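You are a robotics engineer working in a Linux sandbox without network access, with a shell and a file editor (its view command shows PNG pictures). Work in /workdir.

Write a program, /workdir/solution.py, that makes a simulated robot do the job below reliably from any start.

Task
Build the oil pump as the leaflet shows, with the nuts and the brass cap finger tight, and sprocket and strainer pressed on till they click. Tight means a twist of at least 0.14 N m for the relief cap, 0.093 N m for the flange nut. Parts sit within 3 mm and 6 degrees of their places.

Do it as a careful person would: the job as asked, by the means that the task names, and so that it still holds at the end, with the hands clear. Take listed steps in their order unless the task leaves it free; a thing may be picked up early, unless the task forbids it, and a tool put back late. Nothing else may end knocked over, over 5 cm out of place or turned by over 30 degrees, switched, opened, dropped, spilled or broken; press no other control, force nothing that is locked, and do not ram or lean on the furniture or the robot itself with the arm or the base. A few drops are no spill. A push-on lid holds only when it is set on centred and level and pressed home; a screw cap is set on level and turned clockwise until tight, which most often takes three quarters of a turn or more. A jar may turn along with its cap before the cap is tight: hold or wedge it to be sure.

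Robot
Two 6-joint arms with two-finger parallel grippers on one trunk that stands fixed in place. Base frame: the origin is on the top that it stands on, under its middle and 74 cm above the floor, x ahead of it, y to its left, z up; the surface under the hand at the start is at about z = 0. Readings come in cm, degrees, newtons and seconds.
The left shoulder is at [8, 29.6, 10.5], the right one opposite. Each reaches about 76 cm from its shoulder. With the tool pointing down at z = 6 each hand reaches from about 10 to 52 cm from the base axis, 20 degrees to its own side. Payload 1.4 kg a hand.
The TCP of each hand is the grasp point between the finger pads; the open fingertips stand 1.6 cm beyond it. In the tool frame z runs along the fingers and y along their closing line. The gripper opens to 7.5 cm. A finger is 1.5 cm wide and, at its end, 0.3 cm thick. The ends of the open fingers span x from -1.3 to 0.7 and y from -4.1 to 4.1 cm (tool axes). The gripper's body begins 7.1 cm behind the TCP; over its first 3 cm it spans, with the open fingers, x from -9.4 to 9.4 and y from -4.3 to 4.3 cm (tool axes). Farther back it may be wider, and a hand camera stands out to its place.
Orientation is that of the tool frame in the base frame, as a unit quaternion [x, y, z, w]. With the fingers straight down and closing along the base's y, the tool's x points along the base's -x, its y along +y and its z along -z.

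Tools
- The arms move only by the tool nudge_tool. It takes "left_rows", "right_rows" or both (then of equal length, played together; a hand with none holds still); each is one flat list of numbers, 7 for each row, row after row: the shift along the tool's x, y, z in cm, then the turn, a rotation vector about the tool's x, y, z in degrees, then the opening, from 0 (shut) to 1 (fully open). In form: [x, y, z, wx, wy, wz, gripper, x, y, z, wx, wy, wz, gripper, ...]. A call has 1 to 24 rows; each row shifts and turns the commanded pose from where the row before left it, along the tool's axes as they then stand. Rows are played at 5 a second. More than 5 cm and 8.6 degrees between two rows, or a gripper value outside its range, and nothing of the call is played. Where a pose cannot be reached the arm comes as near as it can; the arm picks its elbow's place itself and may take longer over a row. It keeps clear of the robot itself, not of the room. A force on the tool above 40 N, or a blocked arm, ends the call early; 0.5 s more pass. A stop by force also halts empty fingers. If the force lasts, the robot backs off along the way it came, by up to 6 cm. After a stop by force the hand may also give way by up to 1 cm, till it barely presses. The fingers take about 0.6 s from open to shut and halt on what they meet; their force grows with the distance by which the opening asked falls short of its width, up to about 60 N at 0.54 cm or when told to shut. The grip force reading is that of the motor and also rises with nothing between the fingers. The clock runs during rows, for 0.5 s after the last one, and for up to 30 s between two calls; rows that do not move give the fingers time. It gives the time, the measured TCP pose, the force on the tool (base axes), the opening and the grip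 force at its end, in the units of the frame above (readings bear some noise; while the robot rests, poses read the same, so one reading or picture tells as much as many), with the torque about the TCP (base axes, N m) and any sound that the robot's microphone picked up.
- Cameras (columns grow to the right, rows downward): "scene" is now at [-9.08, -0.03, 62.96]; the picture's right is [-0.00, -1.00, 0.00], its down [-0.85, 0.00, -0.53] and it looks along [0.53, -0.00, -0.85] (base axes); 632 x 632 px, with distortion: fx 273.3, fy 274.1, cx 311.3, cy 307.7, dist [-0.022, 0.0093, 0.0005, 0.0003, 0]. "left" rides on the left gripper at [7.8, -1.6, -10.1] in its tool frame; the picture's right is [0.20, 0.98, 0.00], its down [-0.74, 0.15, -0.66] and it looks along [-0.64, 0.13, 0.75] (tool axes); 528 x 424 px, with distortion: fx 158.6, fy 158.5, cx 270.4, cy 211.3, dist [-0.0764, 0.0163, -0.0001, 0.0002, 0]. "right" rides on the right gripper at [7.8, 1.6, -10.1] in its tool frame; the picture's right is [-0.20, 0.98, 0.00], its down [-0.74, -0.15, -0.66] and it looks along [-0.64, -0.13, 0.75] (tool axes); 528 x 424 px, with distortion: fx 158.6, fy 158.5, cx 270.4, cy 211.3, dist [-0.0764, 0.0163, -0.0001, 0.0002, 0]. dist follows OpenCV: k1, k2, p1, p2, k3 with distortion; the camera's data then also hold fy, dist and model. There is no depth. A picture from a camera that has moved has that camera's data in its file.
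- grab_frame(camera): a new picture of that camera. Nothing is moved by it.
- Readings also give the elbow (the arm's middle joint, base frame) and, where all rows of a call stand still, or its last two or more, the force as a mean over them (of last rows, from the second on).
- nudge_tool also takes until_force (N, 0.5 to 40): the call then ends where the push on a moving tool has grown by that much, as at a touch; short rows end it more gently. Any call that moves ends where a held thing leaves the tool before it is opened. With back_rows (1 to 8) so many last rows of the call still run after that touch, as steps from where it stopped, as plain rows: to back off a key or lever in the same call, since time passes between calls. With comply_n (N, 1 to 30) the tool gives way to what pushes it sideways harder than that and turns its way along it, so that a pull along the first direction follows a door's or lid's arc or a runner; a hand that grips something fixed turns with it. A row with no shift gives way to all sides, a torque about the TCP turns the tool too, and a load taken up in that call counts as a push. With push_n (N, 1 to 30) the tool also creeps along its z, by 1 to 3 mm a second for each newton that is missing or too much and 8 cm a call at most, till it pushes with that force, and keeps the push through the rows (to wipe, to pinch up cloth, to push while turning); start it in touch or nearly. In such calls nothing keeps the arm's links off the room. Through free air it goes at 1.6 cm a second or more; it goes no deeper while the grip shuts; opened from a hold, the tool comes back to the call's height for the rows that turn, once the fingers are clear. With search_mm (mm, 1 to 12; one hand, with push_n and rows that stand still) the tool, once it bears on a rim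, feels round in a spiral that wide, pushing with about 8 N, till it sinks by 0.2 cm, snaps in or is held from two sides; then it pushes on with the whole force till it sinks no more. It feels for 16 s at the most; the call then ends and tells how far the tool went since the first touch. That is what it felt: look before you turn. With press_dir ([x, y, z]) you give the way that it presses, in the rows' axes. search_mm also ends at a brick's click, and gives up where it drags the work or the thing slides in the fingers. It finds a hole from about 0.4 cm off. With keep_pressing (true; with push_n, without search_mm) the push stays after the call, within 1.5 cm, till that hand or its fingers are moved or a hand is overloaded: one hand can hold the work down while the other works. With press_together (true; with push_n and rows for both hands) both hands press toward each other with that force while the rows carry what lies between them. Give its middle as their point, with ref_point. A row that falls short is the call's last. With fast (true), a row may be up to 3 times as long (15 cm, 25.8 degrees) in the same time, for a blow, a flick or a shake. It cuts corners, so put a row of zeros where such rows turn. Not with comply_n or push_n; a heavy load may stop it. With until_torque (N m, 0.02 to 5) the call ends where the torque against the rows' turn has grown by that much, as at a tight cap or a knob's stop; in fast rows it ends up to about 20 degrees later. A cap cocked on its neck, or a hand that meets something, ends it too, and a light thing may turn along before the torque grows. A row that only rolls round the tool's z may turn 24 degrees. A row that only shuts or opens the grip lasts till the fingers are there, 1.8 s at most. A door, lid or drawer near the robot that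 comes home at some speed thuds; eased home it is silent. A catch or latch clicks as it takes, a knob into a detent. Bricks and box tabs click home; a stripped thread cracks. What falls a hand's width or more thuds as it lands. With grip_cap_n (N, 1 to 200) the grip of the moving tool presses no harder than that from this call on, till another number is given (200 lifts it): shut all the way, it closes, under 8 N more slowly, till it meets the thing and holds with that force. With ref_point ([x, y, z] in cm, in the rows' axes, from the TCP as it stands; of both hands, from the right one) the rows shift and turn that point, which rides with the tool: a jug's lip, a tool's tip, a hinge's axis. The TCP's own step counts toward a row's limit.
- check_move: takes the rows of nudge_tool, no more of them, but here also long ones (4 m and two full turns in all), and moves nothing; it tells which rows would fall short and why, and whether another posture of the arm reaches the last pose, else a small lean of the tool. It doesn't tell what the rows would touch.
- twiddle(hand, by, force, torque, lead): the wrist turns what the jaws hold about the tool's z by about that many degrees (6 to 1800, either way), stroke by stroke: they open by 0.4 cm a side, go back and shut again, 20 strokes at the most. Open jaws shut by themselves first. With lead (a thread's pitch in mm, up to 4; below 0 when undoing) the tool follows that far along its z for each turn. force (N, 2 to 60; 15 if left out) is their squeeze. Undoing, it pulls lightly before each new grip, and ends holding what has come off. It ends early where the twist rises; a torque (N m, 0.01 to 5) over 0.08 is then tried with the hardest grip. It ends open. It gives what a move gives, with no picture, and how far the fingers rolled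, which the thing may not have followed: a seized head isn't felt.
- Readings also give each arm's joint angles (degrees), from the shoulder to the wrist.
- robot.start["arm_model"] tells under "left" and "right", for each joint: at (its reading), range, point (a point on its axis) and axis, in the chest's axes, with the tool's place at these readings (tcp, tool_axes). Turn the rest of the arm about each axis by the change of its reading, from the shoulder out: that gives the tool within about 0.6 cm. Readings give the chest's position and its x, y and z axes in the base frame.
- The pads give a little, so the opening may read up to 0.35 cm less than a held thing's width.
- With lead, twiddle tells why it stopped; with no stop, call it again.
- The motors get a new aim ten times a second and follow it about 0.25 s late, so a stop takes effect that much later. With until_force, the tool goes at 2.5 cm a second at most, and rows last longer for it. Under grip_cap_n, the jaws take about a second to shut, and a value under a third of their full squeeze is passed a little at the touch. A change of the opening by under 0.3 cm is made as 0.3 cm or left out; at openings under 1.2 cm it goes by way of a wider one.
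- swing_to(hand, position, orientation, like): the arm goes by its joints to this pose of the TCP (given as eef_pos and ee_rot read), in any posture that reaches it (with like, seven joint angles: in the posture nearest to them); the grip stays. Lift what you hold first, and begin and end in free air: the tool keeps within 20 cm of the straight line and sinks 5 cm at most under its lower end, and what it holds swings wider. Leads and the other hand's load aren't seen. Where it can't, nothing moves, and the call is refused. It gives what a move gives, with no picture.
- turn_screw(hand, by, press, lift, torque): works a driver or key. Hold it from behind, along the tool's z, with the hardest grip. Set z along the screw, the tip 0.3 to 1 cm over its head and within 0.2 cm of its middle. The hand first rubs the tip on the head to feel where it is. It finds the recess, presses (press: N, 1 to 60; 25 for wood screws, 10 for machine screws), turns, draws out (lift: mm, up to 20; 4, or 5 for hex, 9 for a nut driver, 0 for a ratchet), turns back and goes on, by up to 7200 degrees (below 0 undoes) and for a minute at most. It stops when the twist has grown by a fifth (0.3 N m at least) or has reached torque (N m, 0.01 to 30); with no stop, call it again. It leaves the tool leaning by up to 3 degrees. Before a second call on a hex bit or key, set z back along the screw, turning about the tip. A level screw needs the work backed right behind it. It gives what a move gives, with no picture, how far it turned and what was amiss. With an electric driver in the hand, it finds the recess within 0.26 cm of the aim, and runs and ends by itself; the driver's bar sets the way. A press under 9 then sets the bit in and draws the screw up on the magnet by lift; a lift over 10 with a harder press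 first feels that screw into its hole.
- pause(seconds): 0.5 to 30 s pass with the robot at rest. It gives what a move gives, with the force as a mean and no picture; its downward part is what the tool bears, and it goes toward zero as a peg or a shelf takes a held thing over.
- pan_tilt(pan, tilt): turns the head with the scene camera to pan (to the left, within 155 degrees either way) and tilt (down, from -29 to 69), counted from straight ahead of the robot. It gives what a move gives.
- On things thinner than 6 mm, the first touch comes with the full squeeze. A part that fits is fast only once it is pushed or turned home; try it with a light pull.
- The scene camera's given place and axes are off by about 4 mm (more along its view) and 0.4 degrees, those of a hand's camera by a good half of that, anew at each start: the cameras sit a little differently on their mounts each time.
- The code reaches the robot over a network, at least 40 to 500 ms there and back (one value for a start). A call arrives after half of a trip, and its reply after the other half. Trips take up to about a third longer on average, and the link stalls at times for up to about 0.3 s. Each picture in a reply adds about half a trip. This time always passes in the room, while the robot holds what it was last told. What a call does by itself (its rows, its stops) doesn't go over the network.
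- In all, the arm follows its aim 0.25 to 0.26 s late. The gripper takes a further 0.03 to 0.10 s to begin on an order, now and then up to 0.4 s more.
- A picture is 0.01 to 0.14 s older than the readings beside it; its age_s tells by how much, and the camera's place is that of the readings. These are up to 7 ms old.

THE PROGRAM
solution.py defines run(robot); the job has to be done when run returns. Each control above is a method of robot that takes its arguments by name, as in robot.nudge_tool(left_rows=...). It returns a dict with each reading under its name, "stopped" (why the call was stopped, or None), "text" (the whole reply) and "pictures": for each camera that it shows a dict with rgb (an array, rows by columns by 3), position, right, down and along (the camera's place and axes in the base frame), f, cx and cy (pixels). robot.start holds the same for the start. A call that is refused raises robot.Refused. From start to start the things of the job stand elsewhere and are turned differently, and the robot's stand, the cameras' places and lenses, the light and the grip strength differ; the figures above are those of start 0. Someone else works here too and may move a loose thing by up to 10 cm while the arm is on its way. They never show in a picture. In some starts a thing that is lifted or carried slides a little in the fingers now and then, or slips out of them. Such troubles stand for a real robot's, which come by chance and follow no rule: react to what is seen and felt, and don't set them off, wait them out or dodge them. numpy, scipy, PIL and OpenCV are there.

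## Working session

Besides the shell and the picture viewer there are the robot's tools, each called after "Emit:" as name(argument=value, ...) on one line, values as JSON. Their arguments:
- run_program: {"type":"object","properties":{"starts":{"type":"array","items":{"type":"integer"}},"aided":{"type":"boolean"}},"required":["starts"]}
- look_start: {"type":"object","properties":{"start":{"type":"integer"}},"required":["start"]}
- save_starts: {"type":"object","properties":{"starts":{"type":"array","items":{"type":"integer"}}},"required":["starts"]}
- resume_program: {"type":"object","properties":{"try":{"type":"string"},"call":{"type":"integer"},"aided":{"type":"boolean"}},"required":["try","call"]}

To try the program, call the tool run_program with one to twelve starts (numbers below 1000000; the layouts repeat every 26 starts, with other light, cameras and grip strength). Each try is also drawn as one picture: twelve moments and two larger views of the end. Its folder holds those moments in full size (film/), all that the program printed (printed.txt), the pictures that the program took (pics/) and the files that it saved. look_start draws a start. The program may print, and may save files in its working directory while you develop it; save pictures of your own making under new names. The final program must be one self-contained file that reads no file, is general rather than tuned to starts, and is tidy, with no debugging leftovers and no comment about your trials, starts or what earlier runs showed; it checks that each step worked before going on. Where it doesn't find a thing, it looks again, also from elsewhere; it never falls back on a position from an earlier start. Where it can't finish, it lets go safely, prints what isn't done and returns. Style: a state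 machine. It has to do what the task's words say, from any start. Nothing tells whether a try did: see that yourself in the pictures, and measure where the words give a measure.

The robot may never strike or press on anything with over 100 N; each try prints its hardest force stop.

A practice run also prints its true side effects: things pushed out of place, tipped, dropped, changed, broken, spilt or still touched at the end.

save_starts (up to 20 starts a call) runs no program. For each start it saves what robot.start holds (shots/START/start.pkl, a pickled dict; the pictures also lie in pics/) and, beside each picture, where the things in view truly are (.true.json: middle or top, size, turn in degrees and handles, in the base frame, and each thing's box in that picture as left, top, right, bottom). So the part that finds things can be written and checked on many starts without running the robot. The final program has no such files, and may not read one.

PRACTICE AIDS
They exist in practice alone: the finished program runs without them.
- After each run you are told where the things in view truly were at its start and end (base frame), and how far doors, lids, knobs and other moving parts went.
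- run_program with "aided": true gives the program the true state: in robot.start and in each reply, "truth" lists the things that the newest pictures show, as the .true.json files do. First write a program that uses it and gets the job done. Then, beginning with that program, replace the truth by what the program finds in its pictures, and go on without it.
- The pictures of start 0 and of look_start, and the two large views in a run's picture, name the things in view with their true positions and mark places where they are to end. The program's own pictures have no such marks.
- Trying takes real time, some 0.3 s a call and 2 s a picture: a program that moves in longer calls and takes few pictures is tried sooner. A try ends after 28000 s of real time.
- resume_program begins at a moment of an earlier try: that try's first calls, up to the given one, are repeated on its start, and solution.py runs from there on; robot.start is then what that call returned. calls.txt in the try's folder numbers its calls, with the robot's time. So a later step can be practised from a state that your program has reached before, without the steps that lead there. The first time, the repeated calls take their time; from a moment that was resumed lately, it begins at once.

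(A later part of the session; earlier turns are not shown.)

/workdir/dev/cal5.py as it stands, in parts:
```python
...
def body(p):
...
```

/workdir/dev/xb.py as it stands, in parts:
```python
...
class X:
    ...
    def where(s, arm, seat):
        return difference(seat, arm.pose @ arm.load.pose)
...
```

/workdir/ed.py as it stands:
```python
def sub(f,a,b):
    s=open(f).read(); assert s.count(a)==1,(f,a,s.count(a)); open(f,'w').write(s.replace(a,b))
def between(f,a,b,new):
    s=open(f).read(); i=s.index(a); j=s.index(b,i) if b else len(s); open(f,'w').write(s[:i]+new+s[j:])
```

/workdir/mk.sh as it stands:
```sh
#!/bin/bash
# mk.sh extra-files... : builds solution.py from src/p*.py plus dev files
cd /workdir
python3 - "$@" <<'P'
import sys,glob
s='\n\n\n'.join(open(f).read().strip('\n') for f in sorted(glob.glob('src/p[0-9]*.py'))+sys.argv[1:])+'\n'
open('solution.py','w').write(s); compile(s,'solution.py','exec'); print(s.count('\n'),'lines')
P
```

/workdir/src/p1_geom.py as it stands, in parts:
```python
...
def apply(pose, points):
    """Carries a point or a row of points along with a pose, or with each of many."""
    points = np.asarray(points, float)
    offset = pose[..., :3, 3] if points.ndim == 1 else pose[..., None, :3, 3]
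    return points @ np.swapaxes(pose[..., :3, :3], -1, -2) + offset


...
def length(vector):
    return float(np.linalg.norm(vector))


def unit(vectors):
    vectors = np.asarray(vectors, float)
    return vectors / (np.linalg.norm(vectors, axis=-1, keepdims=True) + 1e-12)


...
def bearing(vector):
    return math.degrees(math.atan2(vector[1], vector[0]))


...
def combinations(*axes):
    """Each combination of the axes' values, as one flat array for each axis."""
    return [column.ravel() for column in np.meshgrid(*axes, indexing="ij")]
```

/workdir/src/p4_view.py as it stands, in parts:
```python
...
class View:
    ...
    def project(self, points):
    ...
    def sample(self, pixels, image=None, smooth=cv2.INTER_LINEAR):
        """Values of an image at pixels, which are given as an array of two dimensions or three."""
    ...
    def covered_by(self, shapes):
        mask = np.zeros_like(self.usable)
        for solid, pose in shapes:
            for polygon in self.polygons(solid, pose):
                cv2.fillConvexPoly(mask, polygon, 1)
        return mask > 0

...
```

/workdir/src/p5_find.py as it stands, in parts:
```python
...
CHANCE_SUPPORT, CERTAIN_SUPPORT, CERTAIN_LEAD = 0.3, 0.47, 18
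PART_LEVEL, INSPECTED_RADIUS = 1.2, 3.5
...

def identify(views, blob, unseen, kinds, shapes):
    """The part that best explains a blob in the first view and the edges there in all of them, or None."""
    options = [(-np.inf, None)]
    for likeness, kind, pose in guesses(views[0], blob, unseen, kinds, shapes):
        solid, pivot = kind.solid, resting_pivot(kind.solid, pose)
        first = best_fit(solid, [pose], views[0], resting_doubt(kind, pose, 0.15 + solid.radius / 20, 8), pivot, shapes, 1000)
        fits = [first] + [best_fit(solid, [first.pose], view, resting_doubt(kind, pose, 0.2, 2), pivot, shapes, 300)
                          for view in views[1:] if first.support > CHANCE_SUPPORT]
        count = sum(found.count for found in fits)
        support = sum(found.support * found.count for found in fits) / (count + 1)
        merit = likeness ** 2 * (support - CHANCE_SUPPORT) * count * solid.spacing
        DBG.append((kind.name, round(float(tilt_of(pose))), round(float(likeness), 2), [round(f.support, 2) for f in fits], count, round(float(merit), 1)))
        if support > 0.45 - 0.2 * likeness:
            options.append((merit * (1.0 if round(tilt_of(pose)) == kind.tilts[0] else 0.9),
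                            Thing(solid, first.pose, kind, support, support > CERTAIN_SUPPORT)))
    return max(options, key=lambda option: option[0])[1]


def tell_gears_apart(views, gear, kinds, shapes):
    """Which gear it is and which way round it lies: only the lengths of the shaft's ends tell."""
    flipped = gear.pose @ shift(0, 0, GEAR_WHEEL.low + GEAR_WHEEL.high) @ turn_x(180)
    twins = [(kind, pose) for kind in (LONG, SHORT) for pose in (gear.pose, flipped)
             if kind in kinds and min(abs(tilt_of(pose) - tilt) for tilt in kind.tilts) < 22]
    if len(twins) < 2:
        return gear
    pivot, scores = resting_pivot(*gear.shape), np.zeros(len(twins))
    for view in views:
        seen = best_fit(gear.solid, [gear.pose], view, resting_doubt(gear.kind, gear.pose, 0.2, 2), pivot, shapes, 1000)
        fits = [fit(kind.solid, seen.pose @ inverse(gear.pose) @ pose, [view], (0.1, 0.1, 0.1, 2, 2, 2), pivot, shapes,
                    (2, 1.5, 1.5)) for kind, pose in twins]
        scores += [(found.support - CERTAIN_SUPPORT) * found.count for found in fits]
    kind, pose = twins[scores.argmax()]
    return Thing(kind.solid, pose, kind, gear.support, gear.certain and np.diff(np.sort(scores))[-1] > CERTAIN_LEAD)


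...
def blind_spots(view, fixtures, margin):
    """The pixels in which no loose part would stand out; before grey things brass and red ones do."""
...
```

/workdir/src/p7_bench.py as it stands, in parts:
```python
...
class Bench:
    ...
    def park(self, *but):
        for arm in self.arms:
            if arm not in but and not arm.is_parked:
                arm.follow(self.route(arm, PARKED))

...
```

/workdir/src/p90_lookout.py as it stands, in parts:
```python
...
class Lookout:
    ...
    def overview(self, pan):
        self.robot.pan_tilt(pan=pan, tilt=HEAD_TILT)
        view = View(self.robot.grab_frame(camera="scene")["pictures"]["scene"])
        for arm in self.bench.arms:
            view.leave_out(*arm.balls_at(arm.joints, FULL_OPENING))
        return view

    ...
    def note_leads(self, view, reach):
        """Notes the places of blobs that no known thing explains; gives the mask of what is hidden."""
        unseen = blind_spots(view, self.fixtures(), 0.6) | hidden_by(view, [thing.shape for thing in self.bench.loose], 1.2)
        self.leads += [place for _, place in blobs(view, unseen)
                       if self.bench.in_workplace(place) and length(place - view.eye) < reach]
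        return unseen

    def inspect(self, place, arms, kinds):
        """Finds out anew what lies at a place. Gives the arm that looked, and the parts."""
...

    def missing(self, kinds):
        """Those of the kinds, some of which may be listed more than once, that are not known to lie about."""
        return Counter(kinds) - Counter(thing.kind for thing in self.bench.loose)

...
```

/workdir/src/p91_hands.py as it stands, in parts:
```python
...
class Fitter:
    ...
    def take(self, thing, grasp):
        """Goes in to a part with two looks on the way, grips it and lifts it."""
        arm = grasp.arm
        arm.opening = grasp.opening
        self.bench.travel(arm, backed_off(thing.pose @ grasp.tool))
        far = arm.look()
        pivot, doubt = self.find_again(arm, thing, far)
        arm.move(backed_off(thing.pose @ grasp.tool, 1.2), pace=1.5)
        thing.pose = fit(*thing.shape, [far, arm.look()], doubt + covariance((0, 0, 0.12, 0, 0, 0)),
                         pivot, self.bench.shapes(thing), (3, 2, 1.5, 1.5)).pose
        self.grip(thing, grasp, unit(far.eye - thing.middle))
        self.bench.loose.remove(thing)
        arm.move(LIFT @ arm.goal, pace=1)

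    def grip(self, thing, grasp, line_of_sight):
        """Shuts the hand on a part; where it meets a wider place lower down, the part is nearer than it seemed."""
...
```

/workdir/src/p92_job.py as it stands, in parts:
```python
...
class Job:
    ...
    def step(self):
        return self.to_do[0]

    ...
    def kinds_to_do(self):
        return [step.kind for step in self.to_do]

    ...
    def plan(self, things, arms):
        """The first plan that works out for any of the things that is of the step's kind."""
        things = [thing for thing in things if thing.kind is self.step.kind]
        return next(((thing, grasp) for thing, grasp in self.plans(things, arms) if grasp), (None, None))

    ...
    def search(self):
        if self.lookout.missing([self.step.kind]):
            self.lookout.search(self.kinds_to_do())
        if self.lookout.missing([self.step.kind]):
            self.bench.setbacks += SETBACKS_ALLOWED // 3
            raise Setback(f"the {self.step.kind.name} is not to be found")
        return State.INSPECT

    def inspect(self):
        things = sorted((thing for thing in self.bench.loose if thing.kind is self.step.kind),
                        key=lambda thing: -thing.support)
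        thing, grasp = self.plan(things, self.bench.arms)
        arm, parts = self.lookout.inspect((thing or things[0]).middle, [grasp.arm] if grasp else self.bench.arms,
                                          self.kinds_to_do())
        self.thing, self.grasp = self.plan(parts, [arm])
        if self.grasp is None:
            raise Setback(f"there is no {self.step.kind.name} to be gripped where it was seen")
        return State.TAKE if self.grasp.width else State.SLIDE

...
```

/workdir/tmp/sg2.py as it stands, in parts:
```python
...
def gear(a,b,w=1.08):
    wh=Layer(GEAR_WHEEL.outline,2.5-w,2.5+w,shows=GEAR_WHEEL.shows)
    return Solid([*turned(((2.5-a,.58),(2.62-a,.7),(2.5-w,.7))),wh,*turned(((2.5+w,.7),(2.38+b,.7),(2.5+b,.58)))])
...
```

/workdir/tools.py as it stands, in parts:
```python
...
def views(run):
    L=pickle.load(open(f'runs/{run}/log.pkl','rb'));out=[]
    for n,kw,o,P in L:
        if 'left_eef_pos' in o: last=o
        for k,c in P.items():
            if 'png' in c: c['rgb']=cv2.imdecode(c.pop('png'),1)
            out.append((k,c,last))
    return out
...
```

```bash
cd /workdir && python3 - <<'E'
from ed import *
f='src/p5_find.py'
sub(f,"""        scores += [(found.support - CERTAIN_SUPPORT) * found.count for found in fits]
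""","""        votes = np.where(view.foreground >= 0, 1, -1) * ~blind_spots(view, shapes, 0.3)
        pixel_area = length(view.eye - gear.middle) ** 2 / np.prod(view.focal)
        scores += [(found.support - CERTAIN_SUPPORT) * found.count
                   + 5 * pixel_area * votes[view.covered_by([(kind.solid, found.pose)])].sum()
                   for (kind, _), found in zip(twins, fits)]
""")
sub(f,"""        if support > 0.45 - 0.2 * likeness:
""","""        if count > 20 and support > 0.45 - 0.2 * likeness + min(share_hidden(views[0], unseen, solid, first.pose) / 2, 0.2):
""")
sub(f,'''def identify(views''','''def share_hidden(view, unseen, solid, pose):
    silhouette = view.covered_by([(solid, pose)])
    return np.sum(silhouette & unseen) / (silhouette.sum() + 1)


def identify(views''')
f='src/p90_lookout.py'
s=open(f).read()
s=s[:s.index('    def missing(self')]+'''    def missing(self, kinds, certain=False):
        """Those of the kinds, some of which may be listed more than once, that are not known to lie about."""
        return Counter(kinds) - Counter(thing.kind for thing in self.bench.loose if thing.certain >= certain)

    def follow_leads(self, kinds):
        while self.missing(kinds, certain=True):
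            self.leads = [lead for lead in self.leads
                          if all(length((lead - place)[:2]) > 2.5 for place in self.visited)
                          and all(length((lead - thing.middle)[:2]) > max(2.0, thing.solid.radius * 0.7)
                                  for thing in self.bench.loose)]
            if not self.leads:
                return
            last = self.visited[-1] if self.visited else self.bench.body.middle
            self.inspect(min(self.leads, key=lambda lead: length(lead - last)), self.bench.arms, kinds)

    def search(self, kinds):
        """Follows up all leads, and then looks over the whole workplace, till parts of these kinds are known."""
        bench = self.bench
        bench.park()
        self.leads, self.visited = [], []
        view = self.overview(bearing(bench.body.middle))
        unseen = self.note_leads(view, np.inf)
        self.follow_leads(kinds)
        grid = np.column_stack(combinations(np.arange(-48, 49, 16), (-26, -12, 2, 16), [PART_LEVEL]))
        grid = apply(bench.body.pose, grid)
        hidden = view.sample(view.project(grid), cv2.blur(unseen.astype(np.float32), (41, 41)))
        sweep = list(grid[np.argsort(-hidden)])
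        too_many = Counter(thing.kind for thing in bench.loose) - Counter(kinds)
        for thing in sorted(bench.loose, key=lambda thing: -thing.support):
            sweep.insert(0 if thing.kind in too_many else 10, thing.middle)
        while sweep and self.missing(kinds):
            self.inspect(sweep.pop(0), bench.arms, kinds)
            self.follow_leads(kinds)
'''
open(f,'w').write(s)
f='src/p92_job.py'
sub(f,"""        if self.lookout.missing([self.step.kind]):
            self.lookout.search(self.kinds_to_do())
        if""","""        if self.lookout.missing([self.step.kind], certain=True):
            self.lookout.search(self.kinds_to_do())
        if""")
f='src/p91_hands.py'
sub(f,"""        self.grip(thing, grasp, unit(far.eye - thing.middle))
        self.bench.loose.remove(thing)
""","""        self.grip(thing, grasp, unit(far.eye - thing.middle))
        self.bench.loose.remove(thing)
""")
E
grep -n "support" src/p9*.py
```

```text
src/p90_lookout.py:108:                if found.support > 0.5 and found.count > 60:
src/p90_lookout.py:139:        for thing in sorted(bench.loose, key=lambda thing: -thing.support):
src/p91_hands.py:23:        if found.support < 0.6 * thing.support:
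src/p91_hands.py:101:            found = slid if slid.support > max(found.support + 0.08, 0.45) else found
src/p91_hands.py:137:        if found.support > 0.45 and found.count > 40:
src/p91_hands.py:214:        return found if found.support > 0.42 and found.count > 25 else None
src/p92_job.py:111:                        key=lambda thing: -thing.support)
```

```bash
cd /workdir && python3 - <<'E'
from ed import *
f='src/p90_lookout.py'
sub(f,'''    def follow_leads(self, kinds):
        while self.missing(kinds, certain=True):''','''    def in_doubt(self, kinds):
        """Whether a part of these kinds may lie elsewhere than it is thought to."""
        return self.missing(kinds, certain=True) or self.bench.setbacks > 3

    def follow_leads(self, kinds):
        while self.in_doubt(kinds):''')
f='src/p92_job.py'
sub(f,"if self.lookout.missing([self.step.kind], certain=True):","if self.lookout.in_doubt([self.step.kind]):")
sub(f,"""        thing, grasp = self.plan(things, self.bench.arms)
""","""        first = self.bench.setbacks // 3 % len(things)
        things = things[first:] + things[:first]
        thing, grasp = self.plan(things, self.bench.arms)
""")
E
./mk.sh dev/trace.py; cat dev/fake.py | head -70
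```

```text
2405 lines
"""Offline run of the state machine with an ideal robot and perfect sight: tests planning and routes."""
import sys,os; os.environ['OMP_NUM_THREADS']=os.environ['OPENBLAS_NUM_THREADS']='1'; sys.path.insert(0,'/workdir')
import lib,time,traceback
from lib import *
KN={k.name:k for k in KINDS}
def layout(s):
    f=f'tmp/layout{s}.pkl'
    if not os.path.exists(f):
        V=views(survey_run(s));v=View(V[10][1]);o=V[10][2]
        for h in SIDE:
            a=Arm(None,o,h); v.leave_out(*a.balls_at(a.joints,7.5))
        B=find_body(v);L=find_leaflet(v,B);tr=[]
        for t in all_truth(survey_run(s)):
            if t['name'] in KN and sum(u['name']==t['name'] for u in tr)<(3 if 'nut' in t['name'] else 1): tr.append(t)
        pickle.dump((B,L,tr),open(f,'wb'))
    return pickle.load(open(f,'rb'))
def true_thing(t,rng):
    k=KN[t['name']]; tilt=t['tilt'] if t['tilt']>5 else 0
    T=turn_z(t['yaw'] if not tilt else rng.uniform(0,360))@turn_y(tilt)@turn_z(k.period/2*(tilt>0))@shift(-k.solid.middle)
    return Thing(k.solid,shift(*t['centre'][:2],-apply(T,k.solid.corners)[:,2].min())@T,k)
class Robot:
    class Refused(Exception): pass
    def __init__(s,n): s.start=pickle.load(open(f'shots/{n}/start.pkl','rb'))
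ROWS=[0];SLIDE=Fitter.slide
def play(a,path,options): a.aim=path[-1]; a.q=path[-1]; ROWS[0]+=len(path)+2
Arm._play=play
j0=Arm.joints.fget
Arm.joints=property(lambda a: a.q if hasattr(a,'q') else j0(a))
Arm.width=property(lambda a: a.opening if a.opening else getattr(a,'w',0))
def one(arg):
    s,seed,mod=arg; rng=np.random.default_rng(seed*100+s); B,L,tr=layout(s); out=[]; lib.print=lambda *a: out.append(' '.join(map(str,a)))
    job=Job(Robot(s)); b=job.bench; t0=time.time(); ROWS[0]=0
    for a in b.arms: a.errors[:11]+=rng.normal(size=11)*ERROR_SPREAD[:11]*(seed>0)
    def ready(j):
        for a in b.arms: a.aim=a.q=PARKED
        b.body=Thing(BODY,B); b.fixed+=[b.body,Thing(LEAFLET,L,leeway=.7),*(Thing(r,B@p,leeway=.2) for r,p in RACKS)]; b.bounds.append(Thing(BACK_WALL,B))
        for t in tr:
            for i in range(200):
                u=dict(t)
                if mod: u['centre']=np.array(t['centre'])+rng.normal(size=3)*5
                if mod==2 and t['name'].split()[-1] in ('gear','piston','spring','cap') and rng.random()<.4: u['tilt']=rng.choice([x for x in KN[t['name']].tilts if 0<x<180])
                th=true_thing(u,rng)
                if b.room_at(th.balls()[:,:3]).min()>(1 if mod else 0) and b.in_workplace(th.middle) and (not mod or (min(length(th.middle-arm_root(x)) for x in (1,-1))<62 and apply(inverse(L),th.middle)[1]<5)): break
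            b.loose.append(th)
        for a in b.arms:
            eyes=[]
            while len(eyes)<3 and job.lookout.face(b.body.middle,[a],eyes): eyes.append((a.pose@a.mount)[:3,3])
            d=[round(length(e-b.body.middle)) for e in eyes]
            if len(d)<3 or max(d)>25: out.append(f'{a.name} body views {d}')
        for th in list(b.loose): insp_(job.lookout,th.middle,b.arms)
        job.to_do=[st for i,st in enumerate(STEPS) if sum(x.kind is st.kind for x in STEPS[:i+1])<=sum(t.kind is st.kind for t in b.loose) and not (st.kind is SHORT and not any(t.kind is LONG for t in b.loose))]
        return State.SEARCH
    def insp_(l,place,arms,kinds=()):
        arm=l.face(place,arms)
        if not arm: out.append(f'no view {place.round()}'); return None,[]
        l.face(place,[arm],[(arm.pose@arm.mount)[:3,3]])
        return arm,[t for t in b.loose if length(t.middle-place)<2]
    def take(f,t,g):
        a=g.arm;a.opening=g.opening;b.travel(a,backed_off(t.pose@g.tool));a.move(t.pose@g.tool);a.w=g.width;a.opening=0
        if g.merit<-3 or 180-tilt_of(g.tool)>t.kind.lean or g.target[2,3]<.1 or length(g.target[:2,3]-B[:2,3])>8: out.append(f"{t.kind.name.split()[-2 if 'gear' in t.kind.name else -1]} {t.middle[:2].round()} tilt {tilt_of(t.pose):.0f} {a.name[0]} m{g.merit:.1f} L{180-tilt_of(g.tool):.0f} {f'RELAY{tilt_of(g.target):.0f}' if length(g.target[:2,3]-B[:2,3])>8 else ''}")
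        t.pose=inverse(g.tool);b.loose.remove(t);a.load=t;a.move(shift(0,0,2)@a.goal)
    def set_in(f,a,st,seat):
        b.travel(a,shift(0,0,st.clear+.8-st.home)@seat@inverse(a.load.pose));a.move(shift(0,0,st.rest-st.home)@seat@inverse(a.load.pose));a.move(shift(0,0,st.rest-st.home)@seat@st.stations[1]@inverse(a.load.pose));a.heard_click=True
    def screw(f,st,t,seat):
        g,lo,hi=choose_turning(b,t,seat);a=g.arm;a.opening=g.opening;lean=180-tilt_of(g.tool)
        if hi-lo<130 or lean>16: out.append(f'screw span {hi-lo} lean {lean:.0f}')
        b.travel(a,shift(0,0,3)@seat@turn_z(hi-5)@g.tool);a.move(*(seat@turn_z(np.linspace(hi-5,lo+5,12))@g.tool));t.pose=seat;f.let_go(a,t,g.opening-.6);return g
    Job.get_ready=ready;Lookout.inspect=insp_;Lookout.search=lambda *a:None;Fitter.take=take;Fitter.set_in=set_in;Fitter.screw=screw
    Fitter.see_seated=lambda f,a,t,*x: Fit(x[0] if x else t.pose,1,100,None);Fitter.look_at_load=lambda *a:None;Arm.look=lambda a:None;Fitter.lower=lambda f,a,p,*x:a.move(p@inverse(a.load.pose))
    Arm.bear_down=lambda a,*x: None;Arm.settle=lambda *a,**k:None
```

Emit:
run_program(starts=[2,59,70,77], aided=true)

```text
start 2: the program ran to its end; ended at 1464 s after 1030 calls; force stops 0; side effects: none; picture: runs/022_start2/film.png
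truly, at the start (base frame, cm): long shaft gear middle [62.7, 13.5, 3.7], turned 51.0 degrees; short shaft gear middle [49.8, -3.2, 2.4], turned 22.0 degrees; pump cover middle [47.6, 28.7, 1.1], turned -80.0 degrees; relief piston middle [21.0, -8.7, 2.1], turned -157.0 degrees; relief spring middle [26.2, 8.7, 1.3], turned -29.0 degrees; flange nut middle [11.2, -11.7, 0.6], turned -165.0 degrees; flange nut middle [33.1, -20.1, 0.6], turned 93.0 degrees; flange nut middle [36.5, -13.1, 0.6], turned 10.0 degrees; relief cap middle [34.4, -2.5, 1.5], turned -142.0 degrees; drive sprocket middle [25.9, 17.4, 0.7], turned 150.0 degrees; oil strainer middle [55.6, 43.4, 1.6], turned 58.0 degrees; leaflet middle [63.0, -14.5, 13.3], turned -131.0 degrees; engine oil bottle middle [23.3, -58.7, 10.2], turned -134.0 degrees
truly, at the end (base frame, cm): pump cover middle [42.4, 8.5, 5.9], turned -135.0 degrees; flange nut middle [42.5, 3.6, 6.2], turned -121.0 degrees; flange nut middle [45.4, 11.5, 6.2], turned 80.0 degrees; flange nut middle [37.5, 8.6, 6.2], turned -1.0 degrees; relief cap middle [36.6, 2.7, 6.3], turned -166.0 degrees; drive sprocket middle [42.8, 8.9, 7.8], turned 164.0 degrees; oil strainer middle [47.7, 5.2, 7.0], turned -101.0 degrees; engine oil bottle middle [23.3, -58.7, 10.2], turned -134.0 degrees; leaflet middle [63.0, -14.5, 13.3], turned -131.0 degrees
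Setback in TAKE: the drive sprocket is no longer where it was seen
The pump is built.

start 59: the program ran to its end; ended at 1294 s after 979 calls; force stops 0; side effects: none; picture: runs/022_start59/film.png
truly, at the start (base frame, cm): long shaft gear middle [20.2, 9.7, 3.7], turned 51.0 degrees; short shaft gear middle [52.6, -11.7, 2.4], turned -82.0 degrees; pump cover middle [51.2, 27.6, 1.1], turned -139.0 degrees; relief piston middle [35.2, -29.4, 2.1], turned 64.0 degrees; relief spring middle [23.5, -34.7, 1.3], turned -104.0 degrees; flange nut middle [16.0, -5.4, 0.6], turned -59.0 degrees; flange nut middle [41.4, -30.3, 0.6], turned -43.0 degrees; flange nut middle [26.4, -17.4, 0.6], turned -87.0 degrees; relief cap middle [42.4, -55.7, 1.5], turned -29.0 degrees; drive sprocket middle [34.0, 10.9, 0.7], turned 101.0 degrees; oil strainer middle [32.1, 23.0, 1.6], turned -12.0 degrees; leaflet middle [67.1, -12.1, 13.3], turned -89.0 degrees; white grease can middle [73.0, 47.0, 9.7], turned -89.0 degrees; white grease can cap middle [73.0, 47.0, 18.7], turned -89.0 degrees
truly, at the end (base frame, cm): long shaft gear middle [39.0, -13.4, 4.9], turned 21.0 degrees; pump cover middle [39.0, -14.0, 5.9], turned -90.0 degrees; flange nut middle [42.5, -17.4, 6.2], turned -118.0 degrees; flange nut middle [39.0, -9.8, 6.2], turned -55.0 degrees; flange nut middle [35.5, -17.4, 6.2], turned -104.0 degrees; relief cap middle [39.0, -22.2, 6.3], turned 16.0 degrees; drive sprocket middle [39.0, -13.4, 7.8], turned 79.0 degrees; oil strainer middle [45.0, -12.6, 7.0], turned 123.0 degrees
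Setback in SET_DOWN: the left arm: stopped in row 1 (left hand): the held thing left the tool; the commanded pose is now the measured one
Setback in SET_IN: the right arm: stopped in row 4 (right hand): the held thing left the tool; the commanded pose is now the measured one
The pump is built.

start 70: the program ran to its end; ended at 1935 s after 1088 calls; force stops 0; side effects: none; picture: runs/022_start70/film.png
truly, at the start (base frame, cm): long shaft gear middle [32.1, 63.0, 3.7], turned 164.0 degrees; short shaft gear middle [35.6, 59.6, 1.8], turned -88.0 degrees; pump cover middle [52.7, 58.5, 1.1], turned -83.0 degrees; relief piston middle [17.4, 28.0, 2.1], turned 150.0 degrees; relief spring middle [29.6, 19.3, 1.3], turned -113.0 degrees; flange nut middle [24.5, 7.2, 0.6], turned -141.0 degrees; flange nut middle [21.1, 12.8, 0.6], turned -111.0 degrees; flange nut middle [40.9, 18.6, 0.6], turned -56.0 degrees; relief cap middle [49.9, 12.4, 1.5], turned -140.0 degrees; drive sprocket middle [21.8, 75.2, 0.7], turned 137.0 degrees; oil strainer middle [25.9, 39.3, 1.6], turned 149.0 degrees; engine oil bottle middle [73.0, -20.0, 10.2], turned -89.0 degrees; leaflet middle [70.8, 47.6, 13.3], turned -91.0 degrees
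truly, at the end (base frame, cm): long shaft gear middle [39.0, 41.6, 4.9], turned 146.0 degrees; short shaft gear middle [39.0, 38.4, 3.6], turned -17.0 degrees; pump cover middle [39.0, 41.0, 5.9], turned -90.0 degrees; flange nut middle [42.5, 37.6, 6.2], turned -134.0 degrees; flange nut middle [39.0, 45.2, 6.2], turned -110.0 degrees; flange nut middle [35.5, 37.6, 6.2], turned -13.0 degrees; relief cap middle [39.0, 32.8, 6.3], turned -121.0 degrees; drive sprocket middle [39.0, 41.6, 7.8], turned 91.0 degrees; oil strainer middle [45.0, 42.4, 7.0], turned -171.0 degrees
Setback in TAKE: the grip on the relief piston reads 0.0 cm instead of 0.6 cm
Setback in INSPECT: there is no relief piston to be gripped where it was seen
The pump is built.

start 77: the program ran to its end; ended at 1253 s after 530 calls; force stops 0; side effects: none; picture: runs/022_start77/film.png
truly, at the start (base frame, cm): long shaft gear middle [45.0, 26.0, 3.7], turned -137.0 degrees; short shaft gear middle [55.2, 33.6, 2.4], turned 79.0 degrees; pump cover middle [72.5, 7.7, 1.1], turned -176.0 degrees; relief piston middle [20.8, 10.0, 2.1], turned 172.0 degrees; relief spring middle [24.6, -8.6, 1.3], turned 19.0 degrees; flange nut middle [0.9, -13.4, 0.6], turned -166.0 degrees; flange nut middle [39.9, -12.0, 0.6], turned 18.0 degrees; flange nut middle [43.6, -9.0, 0.6], turned -27.0 degrees; relief cap middle [30.1, 13.7, 1.5], turned -53.0 degrees; drive sprocket middle [62.2, 38.8, 0.7], turned -133.0 degrees; oil strainer middle [45.7, -3.0, 2.1], turned 145.0 degrees; leaflet middle [52.4, -20.6, 13.3], turned -133.0 degrees; engine oil bottle middle [19.8, -62.2, 10.2], turned -134.0 degrees
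truly, at the end (base frame, cm): long shaft gear middle [39.3, 5.4, 4.9], turned -165.0 degrees; short shaft gear middle [37.1, 3.1, 3.6], turned 22.0 degrees; pump cover middle [70.5, 8.1, 1.1], turned -172.0 degrees; relief piston middle [20.8, 10.0, 2.1], turned 172.0 degrees; relief spring middle [24.6, -8.6, 1.3], turned 19.0 degrees; flange nut middle [0.9, -13.4, 0.6], turned -166.0 degrees; flange nut middle [39.9, -12.0, 0.6], turned 18.0 degrees; flange nut middle [43.6, -9.0, 0.6], turned -27.0 degrees; relief cap middle [30.1, 13.7, 1.5], turned -53.0 degrees; drive sprocket middle [62.2, 38.8, 0.7], turned -133.0 degrees; oil strainer middle [45.7, -3.0, 2.1], turned 145.0 degrees; leaflet middle [52.4, -20.6, 13.3], turned -133.0 degrees; engine oil bottle middle [19.8, -62.2, 10.2], turned -134.0 degrees
Not done: pump cover, flange nut, flange nut, flange nut, relief piston, relief spring, relief cap, drive sprocket, oil strainer
```

```bash
cd /workdir; ./tr 022_start77 170 330 'bearings' | head -70
```

```text
175 lowered [-.02,.04,.31] -> [.09,-.07,-2.2,-.4,-.32,.08] [-.5,.3,7.6,-.08]
176 inhand [.69,.7,.7,.57,.58,.53,.48,.41,.42,.43,.5] 1.28 [0,-0,-.01,.01,-.04,0]
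176 height 1.23 1.2 (T,[37.1,3.1,3.6],22,0)
176 == LET_GO short 
179 == CHECK short 
180 seated [.76,.76,.77,.76] (149,1.19,[-0,-.01,-.03,.01,-.03,.52]) (T,[37.1,3.1,3.6],22,0)
184 inspect [73,8] left [(cover,[72.26,7.86,.99],0,.64)]
184 grasp left lean 50.22 w 0 0 merit -4.38 q [15,63,50,20,89,88] [17,45,83,4,90,89] to [64.2,7.8,-.11]
184 == SLIDE cover
188 bear 3 3.15 [-.2,.3,2.9,.05]
189 bear 3 3.18 [4.2,-1.3,3.2,-.02]
190 bear 3 3.15 [2.1,-1.1,3.3,-.01]
193 slid [72.26,7.86,.99] [65.26,7.86,.99] (T,[72.3,7.7,1.1],-176,0)
197 inspect [65,8] left [(cover,[72.38,8.01,1.08],0,.68)]
197 grasp left lean 50.01 w 0 0 merit -4.38 q [15,63,50,20,89,88] [17,45,83,4,90,89] to [64.32,7.93,-.01]
197 == SLIDE cover
201 bear 3 3.18 [-1.1,.8,2.3,-.05]
202 bear 3 3.16 [4.7,-.7,2.8,-.01]
203 bear 3 3.09 [-2.7,1.9,3.4,-.05]
206 slid [72.38,8.01,1.08] [65.38,8.01,1.08] (T,[72.2,7.8,1.1],-176,0)
210 inspect [65,8] left [(cover,[72.17,8,1.06],0,.65)]
210 grasp left lean 50.1 w 0 0 merit -4.38 q [15,62,51,19,89,88] [17,45,84,4,90,89] to [64.12,7.91,-.04]
210 == SLIDE cover
214 bear 3 3.11 [-.3,1,3.3,.01]
215 bear 3 3.11 [3.6,-.7,2.9,0]
216 bear 3 3.1 [3.5,-1.3,3,-.02]
219 slid [72.17,8,1.06] [65.17,8,1.06] (T,[72.1,7.8,1.1],-175,0)
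223 inspect [65,8] left [(cover,[72.13,8.04,1.04],0,.66)]
223 grasp left lean 50.06 w 0 0 merit -4.38 q [15,62,51,19,89,88] [17,45,84,4,90,89] to [64.07,7.94,-.05]
223 == SLIDE cover
227 bear 3 3.16 [.7,-1.3,3.4,.02]
228 bear 3 3.2 [7.6,-2.5,2.8,.02]
229 bear 3 3.1 [-2.9,.5,2.3,.01]
232 slid [72.13,8.04,1.04] [65.13,8.04,1.04] (T,[72,7.8,1.1],-175,0)
239 inspect [74,7] left [(cover,[72.07,8.14,1.02],0,.62)]
240 inspect [-15,0] None []
244 inspect [65,8] left [(cover,[72.02,8.04,1.04],0,.66)]
244 grasp left lean 50.06 w 0 0 merit -4.38 q [15,62,52,19,89,88] [17,45,84,4,90,89] to [63.96,7.94,-.05]
244 == SLIDE cover
248 bear 3 3.11 [3.2,-1.2,2.5,.05]
249 bear 3 3.12 [2.7,.3,2.6,-.02]
250 bear 3 3.1 [.3,.7,3.3,-.05]
253 slid [72.02,8.04,1.04] [65.02,8.04,1.04] (T,[71.9,7.8,1.1],-175,0)
260 inspect [72,7] left [(cover,[71.93,8.02,1.03],0,.62)]
261 inspect [-15,0] None []
265 inspect [65,8] left [(cover,[71.92,8.1,1.07],0,.68)]
265 grasp left lean 50.01 w 0 0 merit -4.38 q [15,61,53,19,89,88] [17,44,85,4,90,89] to [63.87,8,-.03]
265 == SLIDE cover
270 bear 3 3.19 [5.7,-1.9,2.5,.01]
271 bear 3 3.15 [7.8,-1.3,3.3,-.04]
272 bear 3 3.11 [2.3,-1.1,3.4,-.03]
275 slid [71.92,8.1,1.07] [64.92,8.1,1.07] (T,[71.8,7.9,1.1],-175,0)
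282 inspect [72,7] left [(cover,[71.86,8.25,1.03],0,.62)]
283 inspect [-15,0] None []
287 inspect [65,8] left [(cover,[71.84,8.14,1.08],0,.67)]
287 grasp left lean 49.93 w 0 0 merit -4.38 q [15,61,53,18,89,88] [17,44,85,3,90,89] to [63.78,8.03,-.02]
287 == SLIDE cover
291 bear 3 3.14 [3.2,-.6,2.6,-.03]
292 bear 3 3.18 [7.2,-1.6,2.4,.01]
293 bear 3 3.13 [4.3,-.3,3.9,-.02]
296 slid [71.84,8.14,1.08] [64.84,8.14,1.08] (T,[71.6,7.9,1.1],-174,0)
303 inspect [73,7] left [(cover,[71.75,8.02,1.04],0,.64)]
304 inspect [-15,0] None []
308 inspect [65,8] left [(cover,[71.77,8.05,1.07],0,.66)]
308 grasp left lean 50.09 w 0 0 merit -4.38 q [15,61,54,18,89,88] [17,44,85,3,90,89] to [63.71,7.95,-.03]
308 == SLIDE cover
312 bear 3 3.08 [-8.6,2.4,1.9,0]
313 bear 3 3.11 [.8,-.3,1.7,-.04]
314 bear 3 3.11 [2.4,-.7,2,.02]
317 slid [71.77,8.05,1.07] [64.77,8.05,1.07] (T,[71.5,7.9,1.1],-174,0)
```

```bash
cd /workdir && for r in 022_start2 022_start59 022_start70; do echo $r; W=150 ./tr $r 0 2000 | grep -E "SET_DOWN|!!|grasp|END|seated.*T,.*,(1[0-9][0-9])\)" | sed -E 's/ q .* to / to /' ; done
```

```text
022_start2
93 grasp left lean 37.5 w 1.4 3.2 merit 3.25 to [43.08,8.56,1.2]
152 grasp right lean 22.5 w 1.4 3.2 merit 3.42 to [40.8,6.32,1.2]
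200 grasp left lean 0 w 2.35 4.15 merit .56 to [41.94,7.44,4.8]
247 grasp left lean 30 w 1.29 3.09 merit 2.18 to [45.65,11.09,5.6]
395 grasp left lean 7.5 w 1.29 3.09 merit 4.16 to [42.69,3.26,5.6]
532 grasp left lean 22.5 w 1.29 3.09 merit 3.2 to [37.78,8.25,5.6]
691 grasp left lean 7.5 w .6 2.4 merit 4.62 to [36.82,2.39,2.6]
743 grasp left lean 7.5 w 1.2 3 merit 5.14 to [36.82,2.39,4.6]
808 grasp left lean 7.5 w 2.63 4.43 merit 4.9 to [36.82,2.39,4.83]
905 grasp left lean 7.5 w 2.16 3.96 merit 4.12 to [43.08,8.56,7.1]
907 !!  the sprocket is no longer where it was seen [take:1875,find_again:1851]
914 grasp left lean 7.5 w 2.16 3.96 merit 3.96 to [43.08,8.56,7.1]
955 grasp left lean 30 w 4.8 6.6 merit 1.67 to [27.8,-4.11,.76]
965 == SET_DOWN strainer
988 grasp right lean 52.5 w 4.8 6.6 merit .63 to [47.87,4.85,3.3]
1030 END 1554.12 205.27
022_start59
104 grasp right lean 7.5 w 1.4 3.2 merit 5.76 to [38.69,-12.9,1.2]
148 grasp right lean 22.5 w 1.4 3.2 merit 3.23 to [38.69,-16.1,1.2]
201 grasp left lean 7.5 w 2.35 4.15 merit 3.53 to [27.99,-.69,0]
211 == SET_DOWN cover
212 !!  the left arm: stopped in row 1 (left hand): the held thing left the tool; the commanded pose is now the measured one [set_down:1990,travel:144
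229 grasp left lean 7.5 w 2.35 4.15 merit 3.34 to [27.96,-.82,0]
237 == SET_DOWN cover
256 grasp right lean 7.5 w 2.35 4.15 merit 2.65 to [38.69,-14.5,4.8]
265 !!  the right arm: stopped in row 4 (right hand): the held thing left the tool; the commanded pose is now the measured one [set_in:2004,travel:144
279 grasp right lean 7.5 w 2.35 4.15 merit 5.04 to [38.69,-14.5,4.8]
322 grasp right lean 7.5 w 1.29 3.09 merit 4.42 to [38.7,-9.3,5.6]
453 grasp right lean 7.5 w 1.29 3.09 merit 4.6 to [42.19,-16.91,5.6]
576 grasp right lean 7.5 w 1.29 3.09 merit 4.39 to [35.19,-16.9,5.6]
703 grasp right lean 7.5 w .6 2.4 merit 4.62 to [38.68,-21.7,2.6]
752 grasp right lean 7.5 w 1.2 3 merit 3.12 to [38.68,-21.7,4.6]
810 grasp right lean 7.5 w 2.63 4.43 merit 5.83 to [38.68,-21.7,4.83]
898 grasp right lean 15 w 2.16 3.96 merit 4.01 to [38.69,-12.9,7.1]
939 grasp left lean 45 w 4.8 5.9 merit .26 to [44.7,-12.11,3.3]
979 END 1374.12 204.63
022_start70
98 grasp left lean 7.5 w 1.4 3.2 merit 5.72 to [39.03,42.11,1.2]
140 grasp left lean 45 w 1.4 3.2 merit -4.31 to [29,-1,0]
148 == SET_DOWN short 
164 grasp left lean 7.5 w 1.4 3.2 merit 4.57 to [39.02,38.91,1.2]
201 grasp left lean 45 w 2.35 4.15 merit -1.16 to [28.39,-.14,0]
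209 == SET_DOWN cover
227 grasp left lean 7.5 w 2.35 4.15 merit 2.84 to [39.02,40.51,4.8]
270 grasp left lean 7.5 w 1.29 3.09 merit 4.13 to [39.04,45.71,5.6]
406 grasp left lean 7.5 w 1.29 3.09 merit 4.36 to [42.51,38.09,5.6]
530 grasp left lean 0 w 0 0 merit .79 to [38.23,12.52,.01]
542 grasp left lean 7.5 w 1.29 3.09 merit 4.41 to [35.51,38.12,5.6]
682 grasp right lean 45 w .6 2.4 merit 1.75 to [29,-1,0]
702 !!  the grip on the piston reads 0 cm instead of .6 cm [take:1879,grip:1896]
707 !!  there is no piston to be gripped where it was seen []
726 grasp right lean 60 w 1.36 3.16 merit -2.82 to [30.48,.48,.68]
736 == SET_DOWN piston
755 grasp right lean 45 w .6 2.4 merit .29 to [29,-1,0]
764 == SET_DOWN piston
795 grasp left lean 7.5 w .6 2.4 merit 3.97 to [39,33.31,2.6]
844 grasp left lean 7.5 w 1.2 3 merit 5.08 to [39,33.31,4.6]
881 grasp left lean 7.5 w 2.63 4.43 merit 5.6 to [39,33.31,4.83]
978 grasp left lean 15 w 2.16 3.96 merit 4.03 to [39.03,42.11,7.1]
1022 grasp left lean 82.5 w 4.8 6.6 merit -2.95 to [30.8,2.11,.76]
1032 == SET_DOWN strainer
1048 grasp left lean 52.5 w 4.8 6.6 merit .78 to [45.03,42.89,3.3]
1088 END 1881.87 317.33
```

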